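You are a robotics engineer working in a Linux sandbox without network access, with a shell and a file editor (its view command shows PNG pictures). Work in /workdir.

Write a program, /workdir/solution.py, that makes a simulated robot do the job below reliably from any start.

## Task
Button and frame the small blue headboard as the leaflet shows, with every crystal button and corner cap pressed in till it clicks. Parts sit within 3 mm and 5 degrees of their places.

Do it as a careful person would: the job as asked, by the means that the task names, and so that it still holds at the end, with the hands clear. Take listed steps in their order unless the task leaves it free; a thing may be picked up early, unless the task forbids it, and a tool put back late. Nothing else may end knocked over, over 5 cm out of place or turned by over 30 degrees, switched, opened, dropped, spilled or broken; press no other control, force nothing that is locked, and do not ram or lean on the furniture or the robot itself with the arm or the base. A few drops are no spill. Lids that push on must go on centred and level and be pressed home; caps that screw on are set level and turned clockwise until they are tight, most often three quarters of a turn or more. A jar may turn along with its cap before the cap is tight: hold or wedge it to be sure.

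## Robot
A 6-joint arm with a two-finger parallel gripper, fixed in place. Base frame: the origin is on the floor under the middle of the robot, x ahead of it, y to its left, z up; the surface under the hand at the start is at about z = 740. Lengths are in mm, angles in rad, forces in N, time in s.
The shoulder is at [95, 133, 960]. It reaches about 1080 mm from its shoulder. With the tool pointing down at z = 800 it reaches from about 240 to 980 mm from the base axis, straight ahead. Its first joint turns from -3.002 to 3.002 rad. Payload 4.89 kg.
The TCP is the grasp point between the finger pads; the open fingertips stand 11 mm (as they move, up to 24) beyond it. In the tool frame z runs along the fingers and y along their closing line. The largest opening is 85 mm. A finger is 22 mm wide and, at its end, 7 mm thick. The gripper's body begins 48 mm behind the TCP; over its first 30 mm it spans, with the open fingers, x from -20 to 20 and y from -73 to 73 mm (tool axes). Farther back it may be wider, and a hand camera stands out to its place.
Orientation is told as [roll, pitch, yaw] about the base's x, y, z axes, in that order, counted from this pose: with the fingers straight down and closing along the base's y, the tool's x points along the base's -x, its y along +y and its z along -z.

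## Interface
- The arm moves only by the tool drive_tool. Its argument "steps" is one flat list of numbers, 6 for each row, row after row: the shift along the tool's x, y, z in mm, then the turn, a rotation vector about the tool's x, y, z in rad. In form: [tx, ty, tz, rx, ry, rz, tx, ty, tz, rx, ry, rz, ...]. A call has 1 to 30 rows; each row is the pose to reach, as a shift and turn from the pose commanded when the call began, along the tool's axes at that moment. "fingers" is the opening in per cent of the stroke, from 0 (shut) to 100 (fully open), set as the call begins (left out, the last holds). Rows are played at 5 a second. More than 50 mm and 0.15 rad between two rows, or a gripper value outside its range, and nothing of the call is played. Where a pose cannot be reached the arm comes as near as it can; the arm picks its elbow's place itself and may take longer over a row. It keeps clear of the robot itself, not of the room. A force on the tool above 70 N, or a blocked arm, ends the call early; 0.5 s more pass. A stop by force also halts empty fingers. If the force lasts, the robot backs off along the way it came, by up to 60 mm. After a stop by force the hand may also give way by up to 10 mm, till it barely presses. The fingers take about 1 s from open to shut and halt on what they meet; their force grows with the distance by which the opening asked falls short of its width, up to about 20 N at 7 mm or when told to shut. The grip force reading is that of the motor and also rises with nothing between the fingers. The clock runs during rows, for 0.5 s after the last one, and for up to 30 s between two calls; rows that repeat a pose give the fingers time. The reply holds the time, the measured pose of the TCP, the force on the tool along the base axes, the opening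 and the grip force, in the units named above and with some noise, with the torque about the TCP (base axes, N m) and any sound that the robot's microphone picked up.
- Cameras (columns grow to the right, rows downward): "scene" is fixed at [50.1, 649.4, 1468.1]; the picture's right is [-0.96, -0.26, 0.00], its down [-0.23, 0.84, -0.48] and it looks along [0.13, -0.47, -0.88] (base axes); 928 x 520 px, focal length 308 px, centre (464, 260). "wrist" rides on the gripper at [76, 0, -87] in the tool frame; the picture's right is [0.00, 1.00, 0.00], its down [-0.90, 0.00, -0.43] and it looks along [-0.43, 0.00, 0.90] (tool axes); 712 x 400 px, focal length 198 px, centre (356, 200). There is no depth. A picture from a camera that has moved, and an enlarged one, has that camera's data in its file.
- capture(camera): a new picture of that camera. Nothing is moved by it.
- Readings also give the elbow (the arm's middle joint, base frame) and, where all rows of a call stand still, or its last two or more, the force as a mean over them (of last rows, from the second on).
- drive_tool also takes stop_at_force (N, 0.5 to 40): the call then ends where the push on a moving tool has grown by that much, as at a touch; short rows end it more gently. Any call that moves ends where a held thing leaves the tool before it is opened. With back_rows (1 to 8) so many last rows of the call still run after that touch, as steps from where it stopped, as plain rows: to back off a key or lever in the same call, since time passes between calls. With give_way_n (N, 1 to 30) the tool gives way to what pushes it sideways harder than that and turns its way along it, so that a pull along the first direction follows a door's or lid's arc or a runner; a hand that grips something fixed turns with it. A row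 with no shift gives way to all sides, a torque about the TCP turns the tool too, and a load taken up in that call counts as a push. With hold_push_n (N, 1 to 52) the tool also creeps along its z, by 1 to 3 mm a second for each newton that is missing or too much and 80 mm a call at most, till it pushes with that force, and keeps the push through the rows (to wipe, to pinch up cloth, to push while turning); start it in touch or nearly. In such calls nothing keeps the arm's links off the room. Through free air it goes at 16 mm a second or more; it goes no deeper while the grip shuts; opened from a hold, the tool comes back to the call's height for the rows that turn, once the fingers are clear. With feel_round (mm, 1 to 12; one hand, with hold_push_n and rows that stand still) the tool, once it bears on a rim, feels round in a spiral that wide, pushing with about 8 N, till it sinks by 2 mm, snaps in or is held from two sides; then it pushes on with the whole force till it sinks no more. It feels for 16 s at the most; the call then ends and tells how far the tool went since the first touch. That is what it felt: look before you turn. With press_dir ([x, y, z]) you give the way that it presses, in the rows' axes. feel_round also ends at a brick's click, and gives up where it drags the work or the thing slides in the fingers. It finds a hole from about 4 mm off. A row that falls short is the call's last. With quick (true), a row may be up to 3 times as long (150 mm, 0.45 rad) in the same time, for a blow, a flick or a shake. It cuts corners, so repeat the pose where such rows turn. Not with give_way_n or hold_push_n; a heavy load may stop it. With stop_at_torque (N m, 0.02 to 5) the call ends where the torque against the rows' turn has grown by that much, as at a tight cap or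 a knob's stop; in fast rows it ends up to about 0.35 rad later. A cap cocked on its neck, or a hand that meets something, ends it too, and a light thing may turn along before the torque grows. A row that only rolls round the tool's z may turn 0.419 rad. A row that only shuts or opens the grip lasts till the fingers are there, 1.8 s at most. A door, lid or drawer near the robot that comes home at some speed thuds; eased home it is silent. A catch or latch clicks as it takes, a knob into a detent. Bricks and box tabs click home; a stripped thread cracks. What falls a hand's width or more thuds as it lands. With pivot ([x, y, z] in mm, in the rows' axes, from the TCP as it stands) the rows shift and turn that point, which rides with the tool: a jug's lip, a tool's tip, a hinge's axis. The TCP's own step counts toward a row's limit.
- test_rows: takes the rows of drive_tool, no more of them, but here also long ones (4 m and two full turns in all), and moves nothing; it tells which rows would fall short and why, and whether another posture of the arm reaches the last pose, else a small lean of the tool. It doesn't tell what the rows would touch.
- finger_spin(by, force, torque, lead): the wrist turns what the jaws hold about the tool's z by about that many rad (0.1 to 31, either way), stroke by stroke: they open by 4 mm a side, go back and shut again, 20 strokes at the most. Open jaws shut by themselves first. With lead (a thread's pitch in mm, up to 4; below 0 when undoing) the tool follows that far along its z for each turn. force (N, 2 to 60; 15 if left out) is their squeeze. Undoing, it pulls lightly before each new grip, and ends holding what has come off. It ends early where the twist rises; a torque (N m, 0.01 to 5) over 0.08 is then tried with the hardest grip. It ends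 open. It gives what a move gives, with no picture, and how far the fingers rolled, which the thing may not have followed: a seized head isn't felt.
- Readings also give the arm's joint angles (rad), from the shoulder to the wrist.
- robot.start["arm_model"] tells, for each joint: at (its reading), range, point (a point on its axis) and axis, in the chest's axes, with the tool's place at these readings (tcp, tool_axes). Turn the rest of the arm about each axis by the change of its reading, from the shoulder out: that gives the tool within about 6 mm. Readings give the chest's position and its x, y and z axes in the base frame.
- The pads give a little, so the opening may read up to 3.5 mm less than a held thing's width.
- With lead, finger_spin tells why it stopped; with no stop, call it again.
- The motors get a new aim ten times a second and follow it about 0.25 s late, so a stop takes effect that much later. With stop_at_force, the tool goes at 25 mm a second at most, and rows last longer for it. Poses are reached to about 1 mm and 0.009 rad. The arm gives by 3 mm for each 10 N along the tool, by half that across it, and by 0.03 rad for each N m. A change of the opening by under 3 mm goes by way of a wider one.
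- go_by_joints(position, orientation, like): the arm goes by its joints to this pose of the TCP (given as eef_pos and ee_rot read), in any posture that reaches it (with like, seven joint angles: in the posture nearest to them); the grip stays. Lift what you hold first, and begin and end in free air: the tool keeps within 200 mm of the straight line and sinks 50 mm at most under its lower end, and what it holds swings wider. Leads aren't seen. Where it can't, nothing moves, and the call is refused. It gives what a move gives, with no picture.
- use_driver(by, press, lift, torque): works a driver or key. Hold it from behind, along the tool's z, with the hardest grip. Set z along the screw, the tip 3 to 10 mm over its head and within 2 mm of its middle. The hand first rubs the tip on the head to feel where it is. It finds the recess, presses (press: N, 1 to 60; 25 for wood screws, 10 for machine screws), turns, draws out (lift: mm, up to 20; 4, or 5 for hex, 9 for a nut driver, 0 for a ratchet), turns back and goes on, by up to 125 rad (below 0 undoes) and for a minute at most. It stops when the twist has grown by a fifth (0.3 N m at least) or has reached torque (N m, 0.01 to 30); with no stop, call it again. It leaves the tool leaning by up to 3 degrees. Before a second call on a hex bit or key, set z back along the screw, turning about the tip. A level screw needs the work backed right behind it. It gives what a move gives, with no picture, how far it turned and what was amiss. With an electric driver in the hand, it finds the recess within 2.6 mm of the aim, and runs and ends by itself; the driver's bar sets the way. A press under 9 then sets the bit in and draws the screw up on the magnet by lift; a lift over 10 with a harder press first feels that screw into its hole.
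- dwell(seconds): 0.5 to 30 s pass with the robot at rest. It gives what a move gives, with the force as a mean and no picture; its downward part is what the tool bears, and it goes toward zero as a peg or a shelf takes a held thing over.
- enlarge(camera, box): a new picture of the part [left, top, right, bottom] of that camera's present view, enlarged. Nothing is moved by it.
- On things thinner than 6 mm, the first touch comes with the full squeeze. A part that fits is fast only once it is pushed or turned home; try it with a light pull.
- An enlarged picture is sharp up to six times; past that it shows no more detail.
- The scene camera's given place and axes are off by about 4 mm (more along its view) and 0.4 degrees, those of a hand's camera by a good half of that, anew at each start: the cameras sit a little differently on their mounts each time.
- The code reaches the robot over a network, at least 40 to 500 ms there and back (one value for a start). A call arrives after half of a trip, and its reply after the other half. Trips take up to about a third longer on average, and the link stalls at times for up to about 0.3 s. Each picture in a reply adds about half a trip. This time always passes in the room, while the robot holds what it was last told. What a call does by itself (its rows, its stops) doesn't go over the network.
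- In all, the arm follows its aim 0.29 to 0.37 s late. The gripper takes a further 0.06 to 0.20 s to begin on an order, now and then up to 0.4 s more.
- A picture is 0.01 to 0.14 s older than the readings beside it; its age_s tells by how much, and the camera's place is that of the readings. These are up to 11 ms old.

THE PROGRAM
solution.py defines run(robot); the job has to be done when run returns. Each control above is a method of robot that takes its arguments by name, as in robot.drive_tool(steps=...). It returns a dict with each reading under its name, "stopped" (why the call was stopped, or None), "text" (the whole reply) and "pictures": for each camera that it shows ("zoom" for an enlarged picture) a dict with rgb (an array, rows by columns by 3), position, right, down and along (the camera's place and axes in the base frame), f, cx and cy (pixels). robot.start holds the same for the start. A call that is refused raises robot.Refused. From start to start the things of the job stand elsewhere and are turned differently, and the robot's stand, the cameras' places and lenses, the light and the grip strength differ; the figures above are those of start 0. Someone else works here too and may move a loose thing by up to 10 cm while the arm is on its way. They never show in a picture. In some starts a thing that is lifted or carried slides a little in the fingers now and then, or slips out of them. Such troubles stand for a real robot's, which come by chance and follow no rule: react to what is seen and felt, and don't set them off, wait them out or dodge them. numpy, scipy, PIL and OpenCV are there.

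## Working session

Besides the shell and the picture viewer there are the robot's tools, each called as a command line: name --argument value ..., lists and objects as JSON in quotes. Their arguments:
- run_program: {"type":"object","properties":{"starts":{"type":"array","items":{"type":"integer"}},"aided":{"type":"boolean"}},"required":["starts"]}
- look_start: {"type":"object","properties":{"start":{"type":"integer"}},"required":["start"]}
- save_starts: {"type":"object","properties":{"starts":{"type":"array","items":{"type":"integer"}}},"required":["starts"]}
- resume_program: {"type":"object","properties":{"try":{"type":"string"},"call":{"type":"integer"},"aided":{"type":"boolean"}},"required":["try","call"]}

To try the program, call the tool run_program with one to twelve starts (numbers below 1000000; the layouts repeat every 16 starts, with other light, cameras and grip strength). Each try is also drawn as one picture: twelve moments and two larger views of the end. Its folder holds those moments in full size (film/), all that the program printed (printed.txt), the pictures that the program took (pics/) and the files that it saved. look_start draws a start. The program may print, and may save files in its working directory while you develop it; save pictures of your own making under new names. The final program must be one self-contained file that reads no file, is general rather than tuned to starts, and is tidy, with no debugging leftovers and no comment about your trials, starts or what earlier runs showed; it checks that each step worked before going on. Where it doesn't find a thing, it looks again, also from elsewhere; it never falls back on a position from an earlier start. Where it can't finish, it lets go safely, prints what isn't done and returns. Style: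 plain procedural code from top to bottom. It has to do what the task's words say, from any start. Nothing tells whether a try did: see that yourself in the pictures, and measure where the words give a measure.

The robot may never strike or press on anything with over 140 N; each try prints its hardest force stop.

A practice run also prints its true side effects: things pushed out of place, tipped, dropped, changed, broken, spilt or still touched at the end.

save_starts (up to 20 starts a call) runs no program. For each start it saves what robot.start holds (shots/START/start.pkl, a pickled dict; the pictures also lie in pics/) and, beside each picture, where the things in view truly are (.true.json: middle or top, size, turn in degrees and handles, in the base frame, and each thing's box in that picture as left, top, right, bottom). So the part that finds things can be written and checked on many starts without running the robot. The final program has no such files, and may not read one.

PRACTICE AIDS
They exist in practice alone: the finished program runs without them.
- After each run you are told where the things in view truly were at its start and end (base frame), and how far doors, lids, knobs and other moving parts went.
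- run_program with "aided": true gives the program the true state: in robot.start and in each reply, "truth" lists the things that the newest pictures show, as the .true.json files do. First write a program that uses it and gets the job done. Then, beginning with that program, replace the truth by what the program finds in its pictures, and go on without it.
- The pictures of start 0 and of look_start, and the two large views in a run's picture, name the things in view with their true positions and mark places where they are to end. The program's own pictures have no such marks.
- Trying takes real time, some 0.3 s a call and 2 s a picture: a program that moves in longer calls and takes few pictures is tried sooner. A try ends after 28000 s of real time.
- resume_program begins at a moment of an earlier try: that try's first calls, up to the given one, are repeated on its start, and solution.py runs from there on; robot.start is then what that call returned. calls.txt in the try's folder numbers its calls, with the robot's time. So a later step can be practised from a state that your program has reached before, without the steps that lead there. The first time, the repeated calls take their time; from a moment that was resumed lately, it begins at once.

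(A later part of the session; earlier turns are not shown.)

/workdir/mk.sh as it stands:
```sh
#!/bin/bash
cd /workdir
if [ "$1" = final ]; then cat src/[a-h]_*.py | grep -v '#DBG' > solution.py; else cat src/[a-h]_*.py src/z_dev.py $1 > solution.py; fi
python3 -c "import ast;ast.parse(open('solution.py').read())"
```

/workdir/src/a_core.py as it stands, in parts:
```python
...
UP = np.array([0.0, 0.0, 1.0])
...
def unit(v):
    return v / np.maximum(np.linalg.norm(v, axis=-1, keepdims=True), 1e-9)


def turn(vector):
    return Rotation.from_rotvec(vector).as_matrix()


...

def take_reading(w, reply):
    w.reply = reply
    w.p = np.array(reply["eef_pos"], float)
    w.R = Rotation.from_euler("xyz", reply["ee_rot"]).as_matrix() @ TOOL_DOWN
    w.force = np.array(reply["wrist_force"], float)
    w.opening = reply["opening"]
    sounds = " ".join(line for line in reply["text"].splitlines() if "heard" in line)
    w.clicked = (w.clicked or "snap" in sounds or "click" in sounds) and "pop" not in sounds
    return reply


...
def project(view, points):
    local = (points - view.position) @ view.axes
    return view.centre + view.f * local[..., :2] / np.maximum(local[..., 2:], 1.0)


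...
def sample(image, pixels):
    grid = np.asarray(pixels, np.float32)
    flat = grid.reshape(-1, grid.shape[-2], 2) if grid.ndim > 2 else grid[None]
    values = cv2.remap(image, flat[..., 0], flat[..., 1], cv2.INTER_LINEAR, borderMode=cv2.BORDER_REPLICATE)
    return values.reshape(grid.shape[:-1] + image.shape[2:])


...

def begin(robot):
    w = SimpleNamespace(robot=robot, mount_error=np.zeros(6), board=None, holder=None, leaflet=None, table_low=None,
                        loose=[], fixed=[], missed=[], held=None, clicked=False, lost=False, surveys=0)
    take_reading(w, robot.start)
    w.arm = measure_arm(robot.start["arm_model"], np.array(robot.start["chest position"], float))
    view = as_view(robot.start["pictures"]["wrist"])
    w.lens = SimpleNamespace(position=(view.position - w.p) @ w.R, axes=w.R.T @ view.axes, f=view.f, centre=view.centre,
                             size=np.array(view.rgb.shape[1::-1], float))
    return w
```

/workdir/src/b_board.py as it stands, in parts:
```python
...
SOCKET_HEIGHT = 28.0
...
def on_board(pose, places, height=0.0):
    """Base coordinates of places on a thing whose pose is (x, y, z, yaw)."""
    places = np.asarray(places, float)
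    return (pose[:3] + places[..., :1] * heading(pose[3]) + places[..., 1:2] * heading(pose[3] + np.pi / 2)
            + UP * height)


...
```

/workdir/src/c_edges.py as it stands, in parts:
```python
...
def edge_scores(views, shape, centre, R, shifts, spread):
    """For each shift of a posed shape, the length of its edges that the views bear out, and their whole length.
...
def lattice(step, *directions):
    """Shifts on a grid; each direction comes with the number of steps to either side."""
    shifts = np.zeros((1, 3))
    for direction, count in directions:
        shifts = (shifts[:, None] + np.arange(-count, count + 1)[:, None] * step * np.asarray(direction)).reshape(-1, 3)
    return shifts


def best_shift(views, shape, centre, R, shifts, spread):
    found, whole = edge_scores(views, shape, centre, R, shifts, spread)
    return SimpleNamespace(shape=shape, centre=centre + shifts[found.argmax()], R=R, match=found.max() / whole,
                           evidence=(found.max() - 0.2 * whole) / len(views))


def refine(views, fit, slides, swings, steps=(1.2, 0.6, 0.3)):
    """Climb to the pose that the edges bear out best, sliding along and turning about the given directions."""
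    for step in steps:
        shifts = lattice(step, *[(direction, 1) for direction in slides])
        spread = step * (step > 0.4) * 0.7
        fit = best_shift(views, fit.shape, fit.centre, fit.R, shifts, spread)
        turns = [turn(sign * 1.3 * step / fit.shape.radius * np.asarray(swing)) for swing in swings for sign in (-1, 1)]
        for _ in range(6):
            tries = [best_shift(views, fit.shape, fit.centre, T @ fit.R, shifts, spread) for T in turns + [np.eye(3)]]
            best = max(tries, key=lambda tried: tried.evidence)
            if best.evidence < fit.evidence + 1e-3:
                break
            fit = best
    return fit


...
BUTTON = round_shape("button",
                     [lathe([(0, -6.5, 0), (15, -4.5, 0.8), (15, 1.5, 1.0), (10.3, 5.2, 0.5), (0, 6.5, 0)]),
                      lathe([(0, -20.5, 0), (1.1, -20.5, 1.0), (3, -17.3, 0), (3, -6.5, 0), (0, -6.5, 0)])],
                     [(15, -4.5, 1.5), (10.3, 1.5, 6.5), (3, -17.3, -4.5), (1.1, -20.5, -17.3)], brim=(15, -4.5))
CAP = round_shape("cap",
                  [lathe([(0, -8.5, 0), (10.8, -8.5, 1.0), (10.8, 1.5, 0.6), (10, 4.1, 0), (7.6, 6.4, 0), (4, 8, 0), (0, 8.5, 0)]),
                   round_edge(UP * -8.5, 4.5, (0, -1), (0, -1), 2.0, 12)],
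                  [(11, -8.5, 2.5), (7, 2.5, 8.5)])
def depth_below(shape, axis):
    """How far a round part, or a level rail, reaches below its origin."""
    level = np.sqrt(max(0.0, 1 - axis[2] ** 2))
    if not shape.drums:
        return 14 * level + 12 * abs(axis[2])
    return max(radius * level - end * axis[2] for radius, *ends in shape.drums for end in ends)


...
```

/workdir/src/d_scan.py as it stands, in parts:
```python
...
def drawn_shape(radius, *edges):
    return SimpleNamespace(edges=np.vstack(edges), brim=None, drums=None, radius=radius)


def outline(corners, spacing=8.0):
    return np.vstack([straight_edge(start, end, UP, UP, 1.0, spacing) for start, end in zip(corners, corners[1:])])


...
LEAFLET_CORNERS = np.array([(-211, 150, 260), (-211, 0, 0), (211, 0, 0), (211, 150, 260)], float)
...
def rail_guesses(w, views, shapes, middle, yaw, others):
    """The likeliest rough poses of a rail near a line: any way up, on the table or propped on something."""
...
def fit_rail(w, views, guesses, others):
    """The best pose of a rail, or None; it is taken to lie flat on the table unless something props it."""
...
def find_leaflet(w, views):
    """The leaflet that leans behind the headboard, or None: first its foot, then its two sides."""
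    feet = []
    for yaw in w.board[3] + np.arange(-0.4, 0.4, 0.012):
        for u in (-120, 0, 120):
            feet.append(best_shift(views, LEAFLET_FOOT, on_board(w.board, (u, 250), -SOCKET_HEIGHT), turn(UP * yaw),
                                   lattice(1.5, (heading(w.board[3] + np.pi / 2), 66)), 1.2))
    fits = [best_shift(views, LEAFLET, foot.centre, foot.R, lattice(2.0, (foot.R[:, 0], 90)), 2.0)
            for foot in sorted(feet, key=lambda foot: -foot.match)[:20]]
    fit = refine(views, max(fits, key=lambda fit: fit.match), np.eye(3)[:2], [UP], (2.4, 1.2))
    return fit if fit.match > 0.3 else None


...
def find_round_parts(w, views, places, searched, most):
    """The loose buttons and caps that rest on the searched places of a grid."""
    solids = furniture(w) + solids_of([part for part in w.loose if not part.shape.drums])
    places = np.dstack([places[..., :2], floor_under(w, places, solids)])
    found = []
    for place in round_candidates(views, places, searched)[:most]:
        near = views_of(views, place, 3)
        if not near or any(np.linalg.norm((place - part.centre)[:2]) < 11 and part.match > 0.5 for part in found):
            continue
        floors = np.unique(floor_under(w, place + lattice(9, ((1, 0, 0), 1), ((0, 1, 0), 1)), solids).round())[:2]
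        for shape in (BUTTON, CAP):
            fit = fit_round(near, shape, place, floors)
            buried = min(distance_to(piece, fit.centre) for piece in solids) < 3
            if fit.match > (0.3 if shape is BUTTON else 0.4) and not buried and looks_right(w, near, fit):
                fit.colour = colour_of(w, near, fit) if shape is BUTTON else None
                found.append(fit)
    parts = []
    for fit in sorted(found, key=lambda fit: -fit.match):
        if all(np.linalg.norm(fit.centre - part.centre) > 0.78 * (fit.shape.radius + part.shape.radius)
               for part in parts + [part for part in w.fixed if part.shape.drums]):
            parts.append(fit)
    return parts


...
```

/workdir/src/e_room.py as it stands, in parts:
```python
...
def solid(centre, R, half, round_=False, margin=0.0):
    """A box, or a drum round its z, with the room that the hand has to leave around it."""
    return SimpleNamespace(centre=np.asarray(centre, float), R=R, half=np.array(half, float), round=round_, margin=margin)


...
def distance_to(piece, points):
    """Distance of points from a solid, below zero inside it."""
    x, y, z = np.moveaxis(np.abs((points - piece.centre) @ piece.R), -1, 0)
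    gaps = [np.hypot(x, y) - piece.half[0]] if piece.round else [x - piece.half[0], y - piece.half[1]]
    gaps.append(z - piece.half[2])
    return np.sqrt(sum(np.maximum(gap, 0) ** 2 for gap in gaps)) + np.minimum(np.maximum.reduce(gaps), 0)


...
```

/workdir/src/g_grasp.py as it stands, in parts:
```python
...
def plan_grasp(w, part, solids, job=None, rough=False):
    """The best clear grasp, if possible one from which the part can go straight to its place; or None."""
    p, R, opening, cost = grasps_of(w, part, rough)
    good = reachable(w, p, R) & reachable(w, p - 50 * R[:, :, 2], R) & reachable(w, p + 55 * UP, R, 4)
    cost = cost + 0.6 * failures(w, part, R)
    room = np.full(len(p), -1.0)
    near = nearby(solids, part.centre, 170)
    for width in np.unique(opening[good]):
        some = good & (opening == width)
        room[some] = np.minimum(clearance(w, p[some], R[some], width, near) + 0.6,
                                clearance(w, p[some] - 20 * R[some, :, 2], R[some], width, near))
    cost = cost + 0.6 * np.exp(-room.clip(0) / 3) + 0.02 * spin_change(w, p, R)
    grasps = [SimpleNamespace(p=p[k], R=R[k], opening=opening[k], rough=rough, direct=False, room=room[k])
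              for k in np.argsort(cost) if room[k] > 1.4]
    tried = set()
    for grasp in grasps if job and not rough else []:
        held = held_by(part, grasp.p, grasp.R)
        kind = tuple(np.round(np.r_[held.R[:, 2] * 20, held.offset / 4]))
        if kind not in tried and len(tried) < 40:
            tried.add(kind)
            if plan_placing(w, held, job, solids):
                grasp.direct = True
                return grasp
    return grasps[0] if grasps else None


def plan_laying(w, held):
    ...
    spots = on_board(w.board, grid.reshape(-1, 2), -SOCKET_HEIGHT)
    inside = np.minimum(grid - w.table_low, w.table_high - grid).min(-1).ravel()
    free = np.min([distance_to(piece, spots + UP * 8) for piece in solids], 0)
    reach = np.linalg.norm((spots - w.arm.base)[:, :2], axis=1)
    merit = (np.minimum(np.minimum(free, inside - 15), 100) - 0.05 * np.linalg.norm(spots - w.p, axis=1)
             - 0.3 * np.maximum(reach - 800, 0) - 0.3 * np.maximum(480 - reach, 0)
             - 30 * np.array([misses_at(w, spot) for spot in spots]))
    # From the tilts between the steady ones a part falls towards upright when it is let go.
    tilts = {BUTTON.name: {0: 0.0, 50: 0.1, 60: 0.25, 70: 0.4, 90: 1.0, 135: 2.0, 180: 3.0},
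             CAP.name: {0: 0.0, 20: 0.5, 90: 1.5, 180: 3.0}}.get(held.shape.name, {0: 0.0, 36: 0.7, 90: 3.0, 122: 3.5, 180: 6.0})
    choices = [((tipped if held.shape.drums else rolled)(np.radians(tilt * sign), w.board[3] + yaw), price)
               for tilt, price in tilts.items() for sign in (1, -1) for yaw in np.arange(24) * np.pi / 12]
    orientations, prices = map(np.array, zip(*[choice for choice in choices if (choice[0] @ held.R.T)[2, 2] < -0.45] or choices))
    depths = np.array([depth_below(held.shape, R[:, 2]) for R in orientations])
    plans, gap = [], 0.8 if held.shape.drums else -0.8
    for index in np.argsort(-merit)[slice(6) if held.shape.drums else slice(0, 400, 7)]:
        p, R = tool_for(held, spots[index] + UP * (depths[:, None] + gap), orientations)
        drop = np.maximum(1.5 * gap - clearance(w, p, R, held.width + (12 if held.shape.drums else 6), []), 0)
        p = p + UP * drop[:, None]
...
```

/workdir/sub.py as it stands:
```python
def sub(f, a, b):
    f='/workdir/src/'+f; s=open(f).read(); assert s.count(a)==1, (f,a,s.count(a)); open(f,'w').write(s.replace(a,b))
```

```bash
cd /workdir; cat src/h_act.py src/z_dev.py
```

```text
# ---------------------------------------------------------------- picking and laying down

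def touch(w, p, R, force, step=3.0):
    """Go straight towards a pose till the tool meets the given force."""
    move(w, p, R, step, rest=0, stop_at_force=force)


def sink(w, p, R, force):
    """Lower the tool to a pose; where it meets a push, go on from where that has shifted it as long as it gains."""
    touch(w, p, R, force, 2.5)
    for _ in range(4):
        level = w.p[2]
        if not (w.reply["stopped"] and holding(w)) or level < p[2] + 3:
            return
        touch(w, np.r_[w.p[:2], p[2]], w.R, 1.5 * force, 2.5)
        note('    sink', (level - p[2]).round(1), (w.p - p).round(1), w.force) #DBG
        if w.p[2] > level - 1:
            return


def holding(w):
    """Whether the part is still between the fingers."""
    if w.held and (w.opening < w.held.width - 6 or "left the tool" in (w.reply["stopped"] or "")):
        note('SLIPPED', w.held.shape.name, w.p.round(), w.opening, w.reply['stopped']) #DBG
        w.held, w.lost = None, True
    return w.held is not None


def held_part(w):
    return SimpleNamespace(shape=w.held.shape, colour=w.held.colour, centre=w.p + w.R @ w.held.offset, R=w.R @ w.held.R,
                           match=0.6, checked=False)


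def let_go(w):
    """Open the fingers a little and draw the hand back."""
    set_fingers(w, max(w.opening, 20) + 9)
    w.held = None
    move(w, w.p - w.R[:, 2] * 32 + UP * 8, step=10)


def pick(w, part, grasp):
    """Take a part and lift it. Tells whether it is in the fingers."""
    p, R = grasp.p, grasp.R
    if not travel(w, p - R[:, 2] * 50, R, grasp.opening):
        return False
    settle(w, p - R[:, 2] * 50, R)
    view = photo(w, part.centre, 5 if part.shape.drums else 3)
    slides = [R[:, 1], unit(np.cross(R[:, 1], view.position - part.centre))]
    seen = refine([view], part, slides if part.shape.drums else slides[:1], [], (1.0, 0.5, 0.25))
    note('  hover', round(seen.match, 2), ((seen.centre - part.centre) @ R).round(1)) #DBG
    record('hover', w, part=part, views=[view]) #DBG
    if seen.match < 0.25:
        return False
    shift = np.clip(seen.centre - part.centre, -2.5, 2.5) * [1, 1, 0]
    p, part.centre = p + shift, part.centre + shift
    settle(w, p - R[:, 2] * 24, R)
    touch(w, p, R, 4, 4.0)
    if not w.reply["stopped"]:
        settle(w, p, R)
    note('  down', ((w.p - p) @ R).round(1), w.force, bool(w.reply['stopped'])) #DBG
    if np.linalg.norm(w.p - p) < 4:
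        set_fingers(w, 0)
        note('  grip', w.opening, w.force) #DBG
        if w.opening > 9:
            w.held = held_by(part, w.p, w.R)
            w.held.offset[1] = 0.0
            w.held.width = w.opening
            w.held.square = not grasp.rough and abs(w.opening - part.shape.width) < 2
            w.loose = [other for other in w.loose if other is not part]
            move(w, w.p + UP * np.clip(w.table + 57 + part.shape.foot - part.centre[2], 25, 55), step=12)
            return holding(w)
        set_fingers(w, grasp.opening)
    move(w, p - R[:, 2] * 50, R, step=12)
    return False


def lay_down(w):
    """Lay the held part on a free place of the table."""
    for _ in range(3):
        plan = plan_laying(w, w.held)
        if not plan:
            break
        note('  lay', board_place(w, plan.p).round(), 'tilt', np.degrees(tilt_of(plan.orientation)).round(), 'lean', np.degrees(np.arccos(-plan.R[2,2])).round(), 'drop', plan.drop.round(1)) #DBG
        there = travel(w, plan.p + UP * 50, plan.R)
        if there and holding(w):
            settle(w, plan.p + UP * 14, plan.R, 12)
        if there and holding(w):
            touch(w, plan.p, plan.R, 2.5, 2.0)
        if not holding(w):
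            return
        if there:
            part = held_part(w)
            note('  laid', (w.p - plan.p).round(1), w.force, bool(w.reply['stopped'])) #DBG
            let_go(w)
            w.loose.append(part)
            return
        note_miss(w, plan.p)
    raise Trouble("there is no free place to lay a part down")


# ---------------------------------------------------------------- fitting a part

def check_hold(w, job):
    """See how a round part sits in the fingers. Tells whether it was made out, and is of the right colour.
    One picture says little of depth, so the part is taken to have slid only downwards unless that fits clearly worse."""
    part = held_part(w)
    views = [photo(w, part.centre - UP * 8, 4)]
    x, y, z = w.R.T
    fit = best_shift(views, part.shape, part.centre, part.R, lattice(0.6, (UP, 12), (y, 3)), 0.5)
    fit = refine(views, fit, [UP, y], [], (0.6, 0.3, 0.15))
    turned = [best_shift(views, part.shape, part.centre + y * (y @ (fit.centre - part.centre)), turn(y * pitch) @ part.R,
                         lattice(0.8, (x, 9), (z, 9)), 0.5) for pitch in np.arange(-7, 8) * 0.07]
    turned = [refine(views, other, w.R.T, [y], (0.6, 0.3, 0.15)) for other in sorted(turned, key=lambda other: -other.match)[:3]]
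    turned = max(turned, key=lambda other: other.match)
    note('  hold?', round(fit.match, 2), round(turned.match, 2)) if turned.match > 1.1 * fit.match else None #DBG
    fit = turned if turned.match > 1.18 * fit.match else fit
    record('hold', w, part=part, views=views, job=job) #DBG
    report_hold(w, part, fit, views[0], job) #DBG
    if fit.match < 0.35:
        return False
    w.held.offset, w.held.R = (fit.centre - w.p) @ w.R * [1, 0, 1], w.R.T @ fit.R
    if part.shape is BUTTON:
        w.held.colour = colour_of(w, views, fit) or w.held.colour
    return w.held.colour == job.colour


def insert(w, job):
    """Carry the held part to its place and lower it in. Tells whether it went in."""
    for nudge in job.nudges:
        plan = plan_placing(w, w.held, job, all_solids(w))
        if not plan:
            return False
        p, R = tool_for(w.held, job.centre, plan.orientation)
        if not (travel(w, p + UP * (job.entry + 20), R) and holding(w)):
            return False
        if job.shape.drums:
            if not check_hold(w, job):
                return False
            plan = plan_placing(w, w.held, job, all_solids(w))
            if not plan:
                return False
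        p, R = tool_for(w.held, job.centre + job.R[:, :2] @ nudge, plan.orientation)
        if Rotation.from_matrix(w.R.T @ R).magnitude() > 0.2:
            travel(w, p + UP * (job.entry + 20), R)
        settle(w, p + UP * (job.entry + 4), R, 10)
        if holding(w):
            sink(w, p + UP * plan.stop, R, 5 if job.shape.drums else 7)
        if not holding(w):
            return False
        height = held_part(w).centre[2] - job.centre[2]
        note('  insert', nudge, 'height', height.round(1), 'stop', plan.stop, w.force, bool(w.reply['stopped']), w.clicked, 'lean', np.degrees(np.arccos(-R[2,2])).round()) #DBG
        if height < (job.entry - 5 if job.shape.drums else plan.stop + 6):
            return True
        move(w, w.p + UP * (job.entry + 10 - height), step=6)
        if not holding(w):
            return False
    return False


def press_home(w, job):
    """Look whether the part stands in its place, and press it with the shut fingers. Tells whether it is home."""
    top = job.centre + UP * job.top
    pose = pose_above(w, lambda R: top + UP * 45 - R[:, 2] * tip_reach(0), top, bearing(-w.R[:, 0]), 20)
    if not (pose and travel(w, *pose, opening=0)):
        return False
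    R = pose[1]
    if job.shape.drums:
        view = photo(w, job.centre, 5)
        fit = best_shift([view], job.shape, job.centre + UP * 5, job.R, lattice(0.8, (UP, 8), (R[:, 1], 2)), 0.6)
        fit = refine([view], fit, [UP, R[:, 1]], [], (0.5, 0.25))
        record('seated', w, job=job, views=[view]) #DBG
        note('  seated', round(fit.match, 2), (fit.centre - job.centre).round(1)) #DBG
        if fit.match < 0.25:
            return False
    p = top - R[:, 2] * tip_reach(0)
    for force in (14, 26, 36) if job.shape.drums else (8, 16):
        settle(w, p + UP * 16, R)
        touch(w, p - UP * 14, R, force, 2.5)
        height, pressed = w.p[2] - p[2], bool(w.reply["stopped"])
        note('  press', force, 'height', height.round(1), w.force, pressed, w.clicked) #DBG
        there = pressed and height > -3.5
        if not there or height < 2.5 and (w.clicked or not job.shape.drums):
            break
    move(w, p + UP * 45, R, step=15)
    return there and height < (2.5 if w.clicked or not job.shape.drums else 1.3)


def suits(part, job):
    return part.shape is job.shape and part.colour in (job.colour, None)


def next_part(w, job, doubt):
    """The listed part that is most likely to do; in doubt also one whose colour was only seen from afar."""
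    def rank(part):
        return 2.0 * (part.colour != job.colour) + 0.1 * tilt_of(part.R) + 0.25 * misses_at(w, part.centre) - part.match

    parts = [part for part in w.loose if suits(part, job) or doubt and part.shape is job.shape and not part.checked]
    return min(parts, key=rank, default=None)


def in_the_way(w, part, job):
    """The loose part that keeps the hand from the best grasp of another one, or None."""
    grasp = plan_grasp(w, part, standing_solids(w), job)
    others = [other for other in w.loose if other is not part and misses_at(w, other.centre) < 3]
    if not (grasp and others):
        return None
    rooms = [clearance(w, grasp.p[None], grasp.R[None], grasp.opening, solids_of([other]))[0] for other in others]
    return others[np.argmin(rooms)] if min(rooms) < 1.5 else None


def on_the_place(w, job):
    """A loose part that lies where the job's part is to go, or None."""
    span = job.centre + np.linspace(-1, 1, 15)[:, None] * job.R[:, 0] * job.shape.radius
    for part in w.loose:
        if part.centre[2] > w.table + 25 and min(distance_to(piece, span).min() for piece in solids_of([part])) < 22:
            return part


def push_out(w, part, stroke):
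    """Slide a part along with the shut fingers."""
    note_miss(w, part.centre, stroke.R)
    if not travel(w, stroke.start + UP * 50, stroke.R, 0):
        return
    settle(w, stroke.start + UP * 34, stroke.R)
    touch(w, stroke.start, stroke.R, 4, 4.0)
    note('  push', board_place(w, stroke.start).round(), board_place(w, stroke.goal).round(), (w.p - stroke.start).round(1), bool(w.reply['stopped'])) #DBG
    if not w.reply["stopped"]:
        touch(w, stroke.goal, stroke.R, 7, 4.0)
        note('  pushed', (w.p - stroke.goal).round(1), bool(w.reply['stopped'])) #DBG
        way = unit(stroke.goal - stroke.start)
        part.centre = part.centre + way * max(0, (w.p - part.centre) @ way + part.shape.radius + 10)
        move(w, w.p - way * 4, stroke.R)
    move(w, w.p + UP * 50, stroke.R, step=12)


def drag_out(w, part):
    """Draw a rail sideways, away from what lies against it, with the shut fingers pressed on its top."""
    note_miss(w, part.centre)
    solids, across = all_solids(w, part), unit(np.cross(UP, part.R[:, 0]))
    line = part.centre + np.linspace(-1, 1, 25)[:, None] * part.R[:, 0] * part.shape.radius
    way = max((across, -across), key=lambda way: sum(np.min([distance_to(piece, line + way * far) for piece in solids], 0).clip(0, 30).sum()
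                                                    for far in (15, 30)))
    top = part.centre + UP * depth_below(part.shape, part.R[:, 2]) - way * 3
    pose = pose_above(w, lambda R: top + UP * 45 - R[:, 2] * tip_reach(0), top, bearing(part.R[:, 0]), 20)
    if not (pose and travel(w, *pose, opening=0)):
        return
    p, R = pose
    settle(w, p - UP * 33, R)
    touch(w, p - UP * 55, R, 4, 2.5)
    note('  drag', board_place(w, top).round(), (w.p - p).round(1), w.force) #DBG
    if w.reply["stopped"]:
        move(w, w.p + way * 24, R, step=2, rest=0, hold_push_n=5)
        note('  dragged', (w.p - p).round(1), w.force, w.reply['stopped']) #DBG
        part.centre = part.centre + way * 18
    move(w, w.p + UP * 45, R, step=12)


def move_aside(w, part):
    """Put a part elsewhere on the table, with whatever grasp there is, or else slide it into the open."""
    solids = all_solids(w, part)
    grasp = plan_grasp(w, part, solids) or plan_grasp(w, part, solids, rough=True)
    stroke = plan_push(w, part) if part.shape.drums and (not grasp or misses_at(w, part.centre) % 3 == 2) else None
    if stroke:
        push_out(w, part, stroke)
    elif not (grasp or part.shape.drums):
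        drag_out(w, part)
    elif grasp and pick(w, part, grasp):
        lay_down(w)
    else:
        note_miss(w, part.centre, grasp and grasp.R)


def fit_part(w, job):
    """Find a part for a place and fit it there, whatever way it lies."""
    surveys = w.surveys
    for _ in range(40):
        part = next_part(w, job, w.surveys > surveys)
        if w.lost or part is None:
            if w.surveys > surveys + (4 if part is None else 8):
                break
            w.lost = False
            survey(w)
            continue
        stray = on_the_place(w, job)
        part = look_closely(w, stray or part)
        if part is None or not (stray or suits(part, job)):
            continue
        if not suits(part, job):
            move_aside(w, part)
            continue
        grasp = plan_grasp(w, part, all_solids(w, part), job if part.colour == job.colour else None)
        report_grasp(w, part, grasp) #DBG
        if grasp is None:
            other = in_the_way(w, part, job)
            other = look_closely(w, other) if other else part
            if other:
                move_aside(w, other)
            continue
        if not pick(w, part, grasp):
            note_miss(w, part.centre, grasp.R)
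            w.lost = w.lost or not part.shape.drums
            continue
        w.clicked = False
        inserted = grasp.direct and w.held.square and insert(w, job)
        if inserted:
            let_go(w)
        elif holding(w):
            lay_down(w)
            continue
        # A button or cap that slipped on the way in may still have landed in its place.
        w.lost = not ((inserted or job.shape.drums and part.colour == job.colour) and press_home(w, job))
        if not w.lost:
            w.fixed.append(job)
            return
    raise Trouble(f"no {job.name} could be fitted")


def list_jobs(w):
    """The leaflet's steps in their order. Entry is how far above home a part meets its socket or dowel."""
    ring = [(0, 0), (0, 0)] + [tuple(1.8 * heading(angle)[:2]) for angle in np.arange(5) * 2 * np.pi / 5]
    line = [(along, 0) for along in (0, 1.3, -1.3, 2.8, -2.8, 4.5, -4.5)]

    def job(shape, colour, place, yaw, height, top, entry):
        return SimpleNamespace(name=f"{colour or ''} {shape.name}".strip(), shape=shape, colour=colour, top=top, entry=entry,
                               centre=on_board(w.board, place, height - SOCKET_HEIGHT), R=turn(UP * (w.board[3] + yaw)),
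                               nudges=ring if shape.drums else line)

    return ([job(BUTTON, "amber", seat, 0, 34.5, 6.5, 14) for seat in AMBER_SEATS]
            + [job(BUTTON, "clear", seat, 0, 34.5, 6.5, 14) for seat in CLEAR_SEATS]
            + [job(LONG_RAIL, None, (0, v), 0, 24, 12, 34) for v in (111, -111)]
            + [job(SHORT_RAIL, None, (u, 0), np.pi / 2, 24, 12, 22) for u in (-156, 156)]
            + [job(CAP, None, dowel, 0, 44.5, 8.5, 10) for dowel in DOWELS])


def withdraw(w):
    """Set down whatever is still held, and take the open hand up and away from the work."""
    if holding(w):
        touch(w, np.r_[w.p[:2], w.table + 20], w.R, 3)
        let_go(w)
    if w.board is not None:
        travel(w, on_board(w.board, (0, -130), 230), hand(w.board[3] + np.pi / 2), 85)


def run(robot):
    w = begin(robot)
    try:
        find_board(w)
        survey(w)
        for job in list_jobs(w):
            note('JOB', len(w.fixed), job.name, w.reply['clock']) #DBG
            fit_part(w, job)
        print("The headboard is buttoned and framed.")
    except (Trouble, robot.Refused) as trouble:
        print(f"Not finished: {trouble}; {len(w.fixed)} of 18 parts are fitted.")
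    withdraw(w)


import time as _time, pickle as _pickle
_truth = {}
_t0 = _time.time()
def note(*a):
    print(*[str(x).replace('np.float64','') for x in a], flush=True)
class _Spy:
    def __init__(s, robot): s.r = robot; s.start = robot.start; s.Refused = robot.Refused; s.n = 0
    def __getattr__(s, name):
        f = getattr(s.r, name)
        def call(**k):
            r = f(**k); s.n += 1
            if r.get('truth'):
                _truth['now'] = r['truth']; _truth.setdefault('all', []).extend(r['truth'])
            t = r['text']
            if 'heard' in t and 'snap' not in t: note('   HEARD', [l for l in t.split('\n') if 'heard' in l])
            if r['stopped'] and 'as much as was asked' not in r['stopped']: note('   STOP', s.n, r['stopped'][:100])
            return r
        return call
def _tc(f): return f.centre - (7 if f.shape is BUTTON else 0) * f.R[:, 2]
def _desc(w, f, pool):
    s = '%s%s %s t%d m%.2f' % ((f.colour or '?')[:2] if f.shape is BUTTON else '', f.shape.name[:3], board_place(w, f.centre).round().astype(int), np.degrees(tilt_of(f.R)), f.match)
    pool = [t for t in pool if any(k in t['name'] for k in ('crystal', 'cap', 'rail'))]
    if pool:
        t = min(pool[::-1], key=lambda t: np.linalg.norm(_tc(f) - t['centre'])); e = _tc(f) - t['centre']
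        bad = np.linalg.norm(e) > 4 or abs(np.degrees(tilt_of(f.R)) - t['tilt']) > 12 or f.shape.name[:3] not in t['name'] or (f.colour or '') not in t['name']
        s += (' FALSE' if np.linalg.norm(e) > 15 else ' WRONG(%s t%d %s)' % (t['name'][:6], t['tilt'], e.round(1))) if bad else ' e%s' % e.round(1)
    return s
def report_survey(w):
    pool = _truth.pop('all', [])
    note('SURVEY call', w.robot.n, 'table', w.table_low, w.table_high, 'holder', w.holder and board_place(w, w.holder.centre).round(), 'leaflet', w.leaflet and board_place(w, w.leaflet.centre).round())
    for f in w.loose: note('   ', _desc(w, f, pool), 'g%.2f b%.2f f%.2f' % (getattr(f, 'glitter', 0), getattr(f, 'blue', 0), getattr(f, 'free', 0)))
def report_look(w, part, found):
    pool = _truth.pop('all', [])
    note(' look', w.robot.n, board_place(w, part.centre).round(), ' | '.join(_desc(w, f, pool) for f in found))
def report_grasp(w, part, g):
    note('  grasp', g and ('direct' if g.direct else 'aside', 'lean %d T %d open %d room %.1f' % (np.degrees(np.arccos(min(1, -g.R[2, 2]))), np.degrees(np.arccos(np.clip(-g.R[:, 2] @ part.R[:, 2], -1, 1))), g.opening, g.room)))
def report_hold(w, part, fit, view, job):
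    note('  hold', w.robot.n, round(fit.match, 2), ((fit.centre - part.centre) @ w.R).round(1), np.degrees((fit.R[:, 2] - part.R[:, 2]) @ w.R).round(1), _desc(w, SimpleNamespace(**vars(fit), colour=part.colour), _truth.get('now', [])).split(' ', 1)[1])
class _P(_pickle.Pickler):
    def persistent_id(s, o):
        if isinstance(o, SimpleNamespace):
            if hasattr(o, 'rgb') and hasattr(o, 'n'): return ('view', o.n, o.truth)
            for k in ('BUTTON', 'CAP', 'LONG_RAIL', 'SHORT_RAIL', 'HOLDER', 'LEAFLET'):
                if o is globals()[k]: return ('shape', k)
def record(kind, w, **more):
    with open('events.pkl', 'ab') as f:
        _P(f).dump(dict(kind=kind, n=w.robot.n, w=SimpleNamespace(**{k: v for k, v in vars(w).items() if k not in ('robot', 'reply')}), **more))
_run = run
def run(robot):
    _run(_Spy(robot)); note('real', round(_time.time() - _t0), 'cpu', round(_time.process_time())); print(' ' * 3000 + 'end')
```

```bash
cd /workdir; cp -r src src_bak2; ./mk.sh final; wc -l solution.py; python3 -m pyflakes solution.py 2>&1 | head; grep -nE "\b(note|record|report_[a-z]+)\(" solution.py; awk 'length>125 {print FILENAME": "FNR": "length}' solution.py | wc -l; awk 'length>120' solution.py | wc -l; awk '{print length}' solution.py | sort -n | tail -5; cat sub.py; which black autopep8 yapf
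```

```text
1573 solution.py
python3.13: No module named pyflakes
19
34
136
136
136
140
142
def sub(f, a, b):
    f='/workdir/src/'+f; s=open(f).read(); assert s.count(a)==1, (f,a,s.count(a)); open(f,'w').write(s.replace(a,b))which: no black in (/usr/local/sbin:/usr/local/bin:/usr/sbin:/usr/bin:/sbin:/bin)
which: no autopep8 in (/usr/local/sbin:/usr/local/bin:/usr/sbin:/usr/bin:/sbin:/bin)
which: no yapf in (/usr/local/sbin:/usr/local/bin:/usr/sbin:/usr/bin:/sbin:/bin)
```

```bash
cd /workdir; grep -n -v '#DBG' src/[a-h]_*.py | awk -F: '{l=$0; sub(/^[^:]*:[^:]*:/,"",l); if (length(l)>120) print $0}'
```

```text
src/a_core.py:163:    return SimpleNamespace(rgb=np.asarray(picture["rgb"]).astype(np.float32), position=np.array(picture["position"], float),
src/a_core.py:195:        picture = w.robot.enlarge(camera="wrist", box=[float(v) for v in np.r_[corner, corner + size]])["pictures"]["zoom"]
src/b_board.py:86:    fit = least_squares(lambda x: around[good, :2] @ x[:2] + x[2] - edge[good], [0, 0, radius], loss="soft_l1", f_scale=0.1)
src/b_board.py:108:    fit = least_squares(misses, np.r_[np.zeros(6), pose], loss="soft_l1", f_scale=0.3, x_scale=[1, 1, 1, 0.005, 0.005, 0.005, 1, 1, 1, 0.005])
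src/c_edges.py:10:    return np.array([np.r_[start + piece * (k + 0.5), piece, *unit(np.array([face, other_face], float)), crease] for k in range(count)])
src/c_edges.py:139:                  [lathe([(0, -8.5, 0), (10.8, -8.5, 1.0), (10.8, 1.5, 0.6), (10, 4.1, 0), (7.6, 6.4, 0), (4, 8, 0), (0, 8.5, 0)]),
src/d_scan.py:8:    return [straight_edge((-half, y, z), (half, y, z), UP * z, (0, y, 0), 0.0, 12.0) for y in (-14, 14) for z in (-12, 11)]
src/d_scan.py:23:            edges += [straight_edge((at * end, side, low), (at * end, side, high), x * end, y * side, 0.3, 3.0) for side in (-14, 14)]
src/d_scan.py:24:    return SimpleNamespace(name=name, edges=np.vstack(edges), brim=None, drums=None, radius=half, width=28.0, foot=12.0, lap=lap)
src/d_scan.py:38:HOLDER_HOLES = np.array([(x, y, 15) for x in (-58, 0, 58) for y in (-55, 55)] + [(x, 0, 15) for x in (-87, -29, 29, 87)])
src/d_scan.py:42:LEAFLET, LEAFLET_FOOT = drawn_shape(211, outline(LEAFLET_CORNERS)), drawn_shape(211, outline(LEAFLET_CORNERS[1:3] * 0.7))
src/d_scan.py:140:    kernels = [(np.abs(offsets @ heading(angle)) < 105) * np.exp(-(offsets @ heading(angle + np.pi / 2) / 12) ** 2) for angle in angles]
src/d_scan.py:145:        scores = np.array([cv2.filter2D(cream, -1, kernel / kernel.sum(), borderType=cv2.BORDER_CONSTANT) for kernel in kernels])
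src/d_scan.py:150:        near = list({id(view): view for along in (-130, 0, 130) for view in views_of(views, middle + heading(yaw) * along, 3)}.values())
src/d_scan.py:168:    fits = [refine(views, fit, np.eye(3), [UP], (2.4, 1.2, 0.6)) for fit in sorted(fits, key=lambda fit: -fit.match)[:3]]
src/d_scan.py:197:        glitter = [np.log(sample(view.rgb, project(view, places[cells][:, None] + patch)) + 15).std(1).mean(1) for view in near]
src/d_scan.py:201:            found, whole = edge_scores(near, shape, middle + UP * depth_below(shape, R[:, 2]), R, places[cells] - middle, 1.2)
src/d_scan.py:253:    for fit in sorted([best_shift(views, shape, fit.centre, fit.R, shifts, 0.4) for fit in fits[:30]], key=lambda fit: -fit.match):
src/d_scan.py:257:    leaders += [refine(views, fit, np.eye(3), [], (1.0, 0.5)) for fit in [fit for fit in fits if abs(fit.R[2, 2]) > 0.99][:2]]
src/e_room.py:7:    return SimpleNamespace(centre=np.asarray(centre, float), R=R, half=np.array(half, float), round=round_, margin=margin)
src/e_room.py:14:    return [solid(centre, R, (shape.radius - 28, 14, 12)), solid(centre + R[:, 2] * (shape.lap - 6), R, (shape.radius, 14, 6))]
src/e_room.py:92:        balls += [(x, side * (half + out), tip - back, 11) for x in (-7, 7) for out, back in ((10, 40), (22, 50), (24, 62))]
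src/f_look.py:25:    for v, columns in ((-150, np.arange(-520, 521, 208)), (15, np.arange(520, -521, -260)), (175, np.arange(-520, 521, 208))):
src/f_look.py:49:    fit = fit_rail(w, views, rail_guesses(w, views, [part.shape], part.centre, yaw, w.loose) + [part], w.loose) if views else None
src/f_look.py:71:    found = find_round_parts(w, views, places, searched & (np.linalg.norm((places - part.centre)[..., :2], axis=-1) < 50), 6)
src/f_look.py:74:    w.loose = [other for other in w.loose if not other.shape.drums or np.linalg.norm((other.centre - part.centre)[:2]) > 44
src/g_grasp.py:32:        slide = np.maximum(np.clip(8 * upward @ axis, -5, 5) * (askew < 1.2), (floor + 1.6 - lowest) / (upward[:, 2] + 0.02))
src/g_grasp.py:121:             CAP.name: {0: 0.0, 20: 0.5, 90: 1.5, 180: 3.0}}.get(held.shape.name, {0: 0.0, 36: 0.7, 90: 3.0, 122: 3.5, 180: 6.0})
src/g_grasp.py:124:    orientations, prices = map(np.array, zip(*[choice for choice in choices if (choice[0] @ held.R.T)[2, 2] < -0.45] or choices))
src/h_act.py:107:    One picture says little of depth, so the part is taken to have slid only downwards unless that fits clearly worse."""
src/h_act.py:113:    turned = [best_shift(views, part.shape, part.centre + y * (y @ (fit.centre - part.centre)), turn(y * pitch) @ part.R,
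src/h_act.py:115:    turned = [refine(views, other, w.R.T, [y], (0.6, 0.3, 0.15)) for other in sorted(turned, key=lambda other: -other.match)[:3]]
src/h_act.py:243:    way = max((across, -across), key=lambda way: sum(np.min([distance_to(piece, line + way * far) for piece in solids], 0).clip(0, 30).sum()
src/h_act.py:326:        return SimpleNamespace(name=f"{colour or ''} {shape.name}".strip(), shape=shape, colour=colour, top=top, entry=entry,
```

```bash
cd /workdir; cat > tidy1.py <<'EOF'
from sub import sub
sub('a_core.py','''    return SimpleNamespace(rgb=np.asarray(picture["rgb"]).astype(np.float32), position=np.array(picture["position"], float),
''','''    return SimpleNamespace(rgb=np.asarray(picture["rgb"]).astype(np.float32),
                           position=np.array(picture["position"], float),
''')
sub('a_core.py','''        picture = w.robot.enlarge(camera="wrist", box=[float(v) for v in np.r_[corner, corner + size]])["pictures"]["zoom"]
''','''        box = [float(v) for v in np.r_[corner, corner + size]]
        picture = w.robot.enlarge(camera="wrist", box=box)["pictures"]["zoom"]
''')
sub('a_core.py','''def begin(robot):
''','''def begin(robot):
    """All that is known of the robot and the room; the steps hand it on as w."""
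''')
sub('a_core.py','''def take_reading(w, reply):
''','''def take_reading(w, reply):
    """Keep the newest readings, and whether a part has clicked home and not popped out again."""
''')
sub('b_board.py','''    fit = least_squares(lambda x: around[good, :2] @ x[:2] + x[2] - edge[good], [0, 0, radius], loss="soft_l1", f_scale=0.1)
''','''    fit = least_squares(lambda x: around[good, :2] @ x[:2] + x[2] - edge[good], [0, 0, radius],
                        loss="soft_l1", f_scale=0.1)
''')
sub('b_board.py','''loss="soft_l1", f_scale=0.3, x_scale=''','''loss="soft_l1", f_scale=0.3,
                        x_scale=''')
sub('c_edges.py','''    return np.array([np.r_[start + piece * (k + 0.5), piece, *unit(np.array([face, other_face], float)), crease] for k in range(count)])
''','''    faces = unit(np.array([face, other_face], float)).ravel()
    return np.array([np.r_[start + piece * (k + 0.5), piece, faces, crease] for k in range(count)])
''')
sub('c_edges.py','''(10.8, 1.5, 0.6), (10, 4.1, 0), (7.6''','''(10.8, 1.5, 0.6),
                          (10, 4.1, 0), (7.6''')
sub('d_scan.py','''0.0, 12.0) for y in (-14, 14) for z in (-12, 11)]''','''0.0, 12.0)
            for y in (-14, 14) for z in (-12, 11)]''')
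sub('d_scan.py','''y * side, 0.3, 3.0) for side in (-14, 14)]''','''y * side, 0.3, 3.0)
                      for side in (-14, 14)]''')
sub('d_scan.py','''drums=None, radius=half, width=28.0''','''drums=None,
                           radius=half, width=28.0''')
sub('d_scan.py','''for y in (-55, 55)] + [(x, 0, 15)''','''for y in (-55, 55)]
                        + [(x, 0, 15)''')
sub('d_scan.py','''LEAFLET, LEAFLET_FOOT = drawn_shape(211, outline(LEAFLET_CORNERS)), drawn_shape(211, outline(LEAFLET_CORNERS[1:3] * 0.7))''',
'''LEAFLET = drawn_shape(211, outline(LEAFLET_CORNERS))
LEAFLET_FOOT = drawn_shape(211, outline(LEAFLET_CORNERS[1:3] * 0.7))''')
sub('d_scan.py','''/ 12) ** 2) for angle in angles]''','''/ 12) ** 2)
               for angle in angles]''')
sub('d_scan.py','''borderType=cv2.BORDER_CONSTANT) for kernel in kernels])''','''borderType=cv2.BORDER_CONSTANT)
                           for kernel in kernels])''')
sub('d_scan.py','''for along in (-130, 0, 130) for view in views_of''','''for along in (-130, 0, 130)
                     for view in views_of''')
sub('d_scan.py','''    fits = [refine(views, fit, np.eye(3), [UP], (2.4, 1.2, 0.6)) for fit in sorted(fits, key=lambda fit: -fit.match)[:3]]
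''','''    fits = [refine(views, fit, np.eye(3), [UP], (2.4, 1.2, 0.6)) for fit in best_first(fits)[:3]]
''')
sub('d_scan.py','''            for foot in sorted(feet, key=lambda foot: -foot.match)[:20]]''','''            for foot in best_first(feet)[:20]]''')
sub('d_scan.py','''    for fit in sorted(found, key=lambda fit: -fit.match):''','''    for fit in best_first(found):''')
sub('d_scan.py','''        glitter = [np.log(sample(view.rgb, project(view, places[cells][:, None] + patch)) + 15).std(1).mean(1) for view in near]
''','''        glitter = [np.log(sample(view.rgb, project(view, places[cells][:, None] + patch)) + 15).std(1).mean(1)
                   for view in near]
''')
sub('d_scan.py','''            found, whole = edge_scores(near, shape, middle + UP * depth_below(shape, R[:, 2]), R, places[cells] - middle, 1.2)
''','''            centre = middle + UP * depth_below(shape, R[:, 2])
            found, whole = edge_scores(near, shape, centre, R, places[cells] - middle, 1.2)
''')
sub('d_scan.py','''    for fit in sorted([best_shift(views, shape, fit.centre, fit.R, shifts, 0.4) for fit in fits[:30]], key=lambda fit: -fit.match):
''','''    for fit in best_first([best_shift(views, shape, fit.centre, fit.R, shifts, 0.4) for fit in fits[:30]]):
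''')
sub('d_scan.py','''    leaders += [refine(views, fit, np.eye(3), [], (1.0, 0.5)) for fit in [fit for fit in fits if abs(fit.R[2, 2]) > 0.99][:2]]
''','''    level = [fit for fit in fits if abs(fit.R[2, 2]) > 0.99]
    leaders += [refine(views, fit, np.eye(3), [], (1.0, 0.5)) for fit in level[:2]]
''')
sub('c_edges.py','''def refine(views, fit''','''def best_first(fits):
    return sorted(fits, key=lambda fit: -fit.match)


def refine(views, fit''')
sub('e_room.py','''half=np.array(half, float), round=round_, margin=margin)''','''half=np.array(half, float),
                           round=round_, margin=margin)''')
sub('e_room.py','''(shape.radius - 28, 14, 12)), solid(centre''','''(shape.radius - 28, 14, 12)),
            solid(centre''')
sub('e_room.py','''for x in (-7, 7) for out, back in''','''for x in (-7, 7)
                  for out, back in''')
sub('f_look.py','''    for v, columns in ((-150, np.arange(-520, 521, 208)), (15, np.arange(520, -521, -260)), (175, np.arange(-520, 521, 208))):
        for u in columns * sweep:
''','''    for v, end, count in ((-150, 520, 6), (15, -520, 5), (175, 520, 6)):
        for u in np.linspace(-end, end, count) * sweep:
''')
sub('f_look.py','''    fit = fit_rail(w, views, rail_guesses(w, views, [part.shape], part.centre, yaw, w.loose) + [part], w.loose) if views else None
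''','''    if not views:
        return None
    fit = fit_rail(w, views, rail_guesses(w, views, [part.shape], part.centre, yaw, w.loose) + [part], w.loose)
''')
sub('f_look.py','''    found = find_round_parts(w, views, places, searched & (np.linalg.norm((places - part.centre)[..., :2], axis=-1) < 50), 6)
''','''    searched &= np.linalg.norm((places - part.centre)[..., :2], axis=-1) < 50
    found = find_round_parts(w, views, places, searched, 6)
''')
sub('f_look.py','''    w.loose = [other for other in w.loose if not other.shape.drums or np.linalg.norm((other.centre - part.centre)[:2]) > 44
               and all(np.linalg.norm(other.centre - fit.centre) > 17 for fit in found)] + found
''','''
    def seen_anew(other):
        return other.shape.drums and (np.linalg.norm((other.centre - part.centre)[:2]) <= 44
                                      or any(np.linalg.norm(other.centre - fit.centre) <= 17 for fit in found))

    w.loose = [other for other in w.loose if not seen_anew(other)] + found
''')
sub('g_grasp.py','''(askew < 1.2), (floor + 1.6''','''(askew < 1.2),
                           (floor + 1.6''')
sub('g_grasp.py','''    tilts = {BUTTON.name: {0: 0.0, 50: 0.1, 60: 0.25, 70: 0.4, 90: 1.0, 135: 2.0, 180: 3.0},
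             CAP.name: {0: 0.0, 20: 0.5, 90: 1.5, 180: 3.0}}.get(held.shape.name, {0: 0.0, 36: 0.7, 90: 3.0, 122: 3.5, 180: 6.0})
''','''    if held.shape is BUTTON:
        tilts = {0: 0.0, 50: 0.1, 60: 0.25, 70: 0.4, 90: 1.0, 135: 2.0, 180: 3.0}
    elif held.shape is CAP:
        tilts = {0: 0.0, 20: 0.5, 90: 1.5, 180: 3.0}
    else:
        tilts = {0: 0.0, 36: 0.7, 90: 3.0, 122: 3.5, 180: 6.0}
''')
sub('g_grasp.py','''    orientations, prices = map(np.array, zip(*[choice for choice in choices if (choice[0] @ held.R.T)[2, 2] < -0.45] or choices))
''','''    from_above = [choice for choice in choices if (choice[0] @ held.R.T)[2, 2] < -0.45]
    orientations, prices = map(np.array, zip(*(from_above or choices)))
''')
sub('g_grasp.py','''rough=rough, direct=False, room=room[k])
              for k in np.argsort(cost) if room[k] > 1.4]
''','''rough=rough, direct=False)
              for k in np.argsort(cost) if room[k] > 1.4]
    for g_, r_ in zip(grasps, [room[k] for k in np.argsort(cost) if room[k] > 1.4]): g_.room = r_ #DBG
''')
sub('h_act.py','''    One picture says little of depth, so the part is taken to have slid only downwards unless that fits clearly worse."""''',
'''    One picture says little of depth, so the part is taken to have slid only downwards unless that fits far worse."""''')
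sub('h_act.py','''    turned = [best_shift(views, part.shape, part.centre + y * (y @ (fit.centre - part.centre)), turn(y * pitch) @ part.R,
                         lattice(0.8, (x, 9), (z, 9)), 0.5) for pitch in np.arange(-7, 8) * 0.07]
    turned = [refine(views, other, w.R.T, [y], (0.6, 0.3, 0.15)) for other in sorted(turned, key=lambda other: -other.match)[:3]]
    turned = max(turned, key=lambda other: other.match)
''','''    centre, shifts = part.centre + y * (y @ (fit.centre - part.centre)), lattice(0.8, (x, 9), (z, 9))
    pitched = best_first([best_shift(views, part.shape, centre, turn(y * pitch) @ part.R, shifts, 0.5)
                          for pitch in np.arange(-7, 8) * 0.07])
    turned = best_first([refine(views, other, w.R.T, [y], (0.6, 0.3, 0.15)) for other in pitched[:3]])[0]
''')
sub('h_act.py','''    way = max((across, -across), key=lambda way: sum(np.min([distance_to(piece, line + way * far) for piece in solids], 0).clip(0, 30).sum()
                                                    for far in (15, 30)))
''','''
    def room_towards(way):
        places = np.vstack([line + way * 15, line + way * 30])
        return np.min([distance_to(piece, places) for piece in solids], 0).clip(0, 30).sum()

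    way = max((across, -across), key=room_towards)
''')
sub('h_act.py','''        return SimpleNamespace(name=f"{colour or ''} {shape.name}".strip(), shape=shape, colour=colour, top=top, entry=entry,
                               centre=on_board(w.board, place, height - SOCKET_HEIGHT), R=turn(UP * (w.board[3] + yaw)),
                               nudges=ring if shape.drums else line)
''','''        return SimpleNamespace(name=f"{colour or ''} {shape.name}".strip(), shape=shape, colour=colour,
                               centre=on_board(w.board, place, height - SOCKET_HEIGHT), R=turn(UP * (w.board[3] + yaw)),
                               top=top, entry=entry, nudges=ring if shape.drums else line)
''')
sub('h_act.py','''def run(robot):
''','''# ---------------------------------------------------------------- the job

def run(robot):
''')
EOF
python3 tidy1.py && ./mk.sh final && awk 'length>120' solution.py | wc -l
cat > unused.py <<'EOF'
import ast,sys,collections
src=open('solution.py').read(); t=ast.parse(src)
loads=collections.Counter(n.id for n in ast.walk(t) if isinstance(n,ast.Name) and isinstance(n.ctx,ast.Load))
import builtins
top=set()
for n in t.body:
    if isinstance(n,(ast.FunctionDef,ast.ClassDef)): top.add(n.name)
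    elif isinstance(n,ast.Assign):
        top|={m.id for tt in n.targets for m in ast.walk(tt) if isinstance(m,ast.Name)}
    elif isinstance(n,(ast.Import,ast.ImportFrom)): top|={a.asname or a.name for a in n.names}
print('unused top',[x for x in top if not loads[x]])
for f in t.body:
    if isinstance(f,ast.FunctionDef):
        st={n.id for n in ast.walk(f) if isinstance(n,ast.Name) and isinstance(n.ctx,ast.Store)}|{a.arg for n in ast.walk(f) if isinstance(n,ast.arguments) for a in n.args+([n.vararg] if n.vararg else [])+([n.kwarg] if n.kwarg else [])}|{n.name for n in ast.walk(f) if isinstance(n,(ast.FunctionDef,ast.ExceptHandler)) and n is not f and n.name}
        ld={n.id for n in ast.walk(f) if isinstance(n,ast.Name) and isinstance(n.ctx,ast.Load)}
        if st-ld-{'_'}: print(f.name,'unused',st-ld-{'_'})
        und=ld-st-top-set(dir(builtins))
        if und: print(f.name,'UNDEFINED',und)
attrs=collections.Counter(n.attr for n in ast.walk(t) if isinstance(n,ast.Attribute) and isinstance(n.ctx,ast.Load))
kw={k.arg for n in ast.walk(t) if isinstance(n,ast.Call) and getattr(n.func,'id','')=='SimpleNamespace' for k in n.keywords if k.arg}|{n.attr for n in ast.walk(t) if isinstance(n,ast.Attribute) and isinstance(n.ctx,ast.Store)}
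print('unused attrs',[k for k in kw if not attrs[k]])
EOF
python3 unused.py; python3 -c "import solution"
```

```text
0
unused top ['run']
unused attrs []
```

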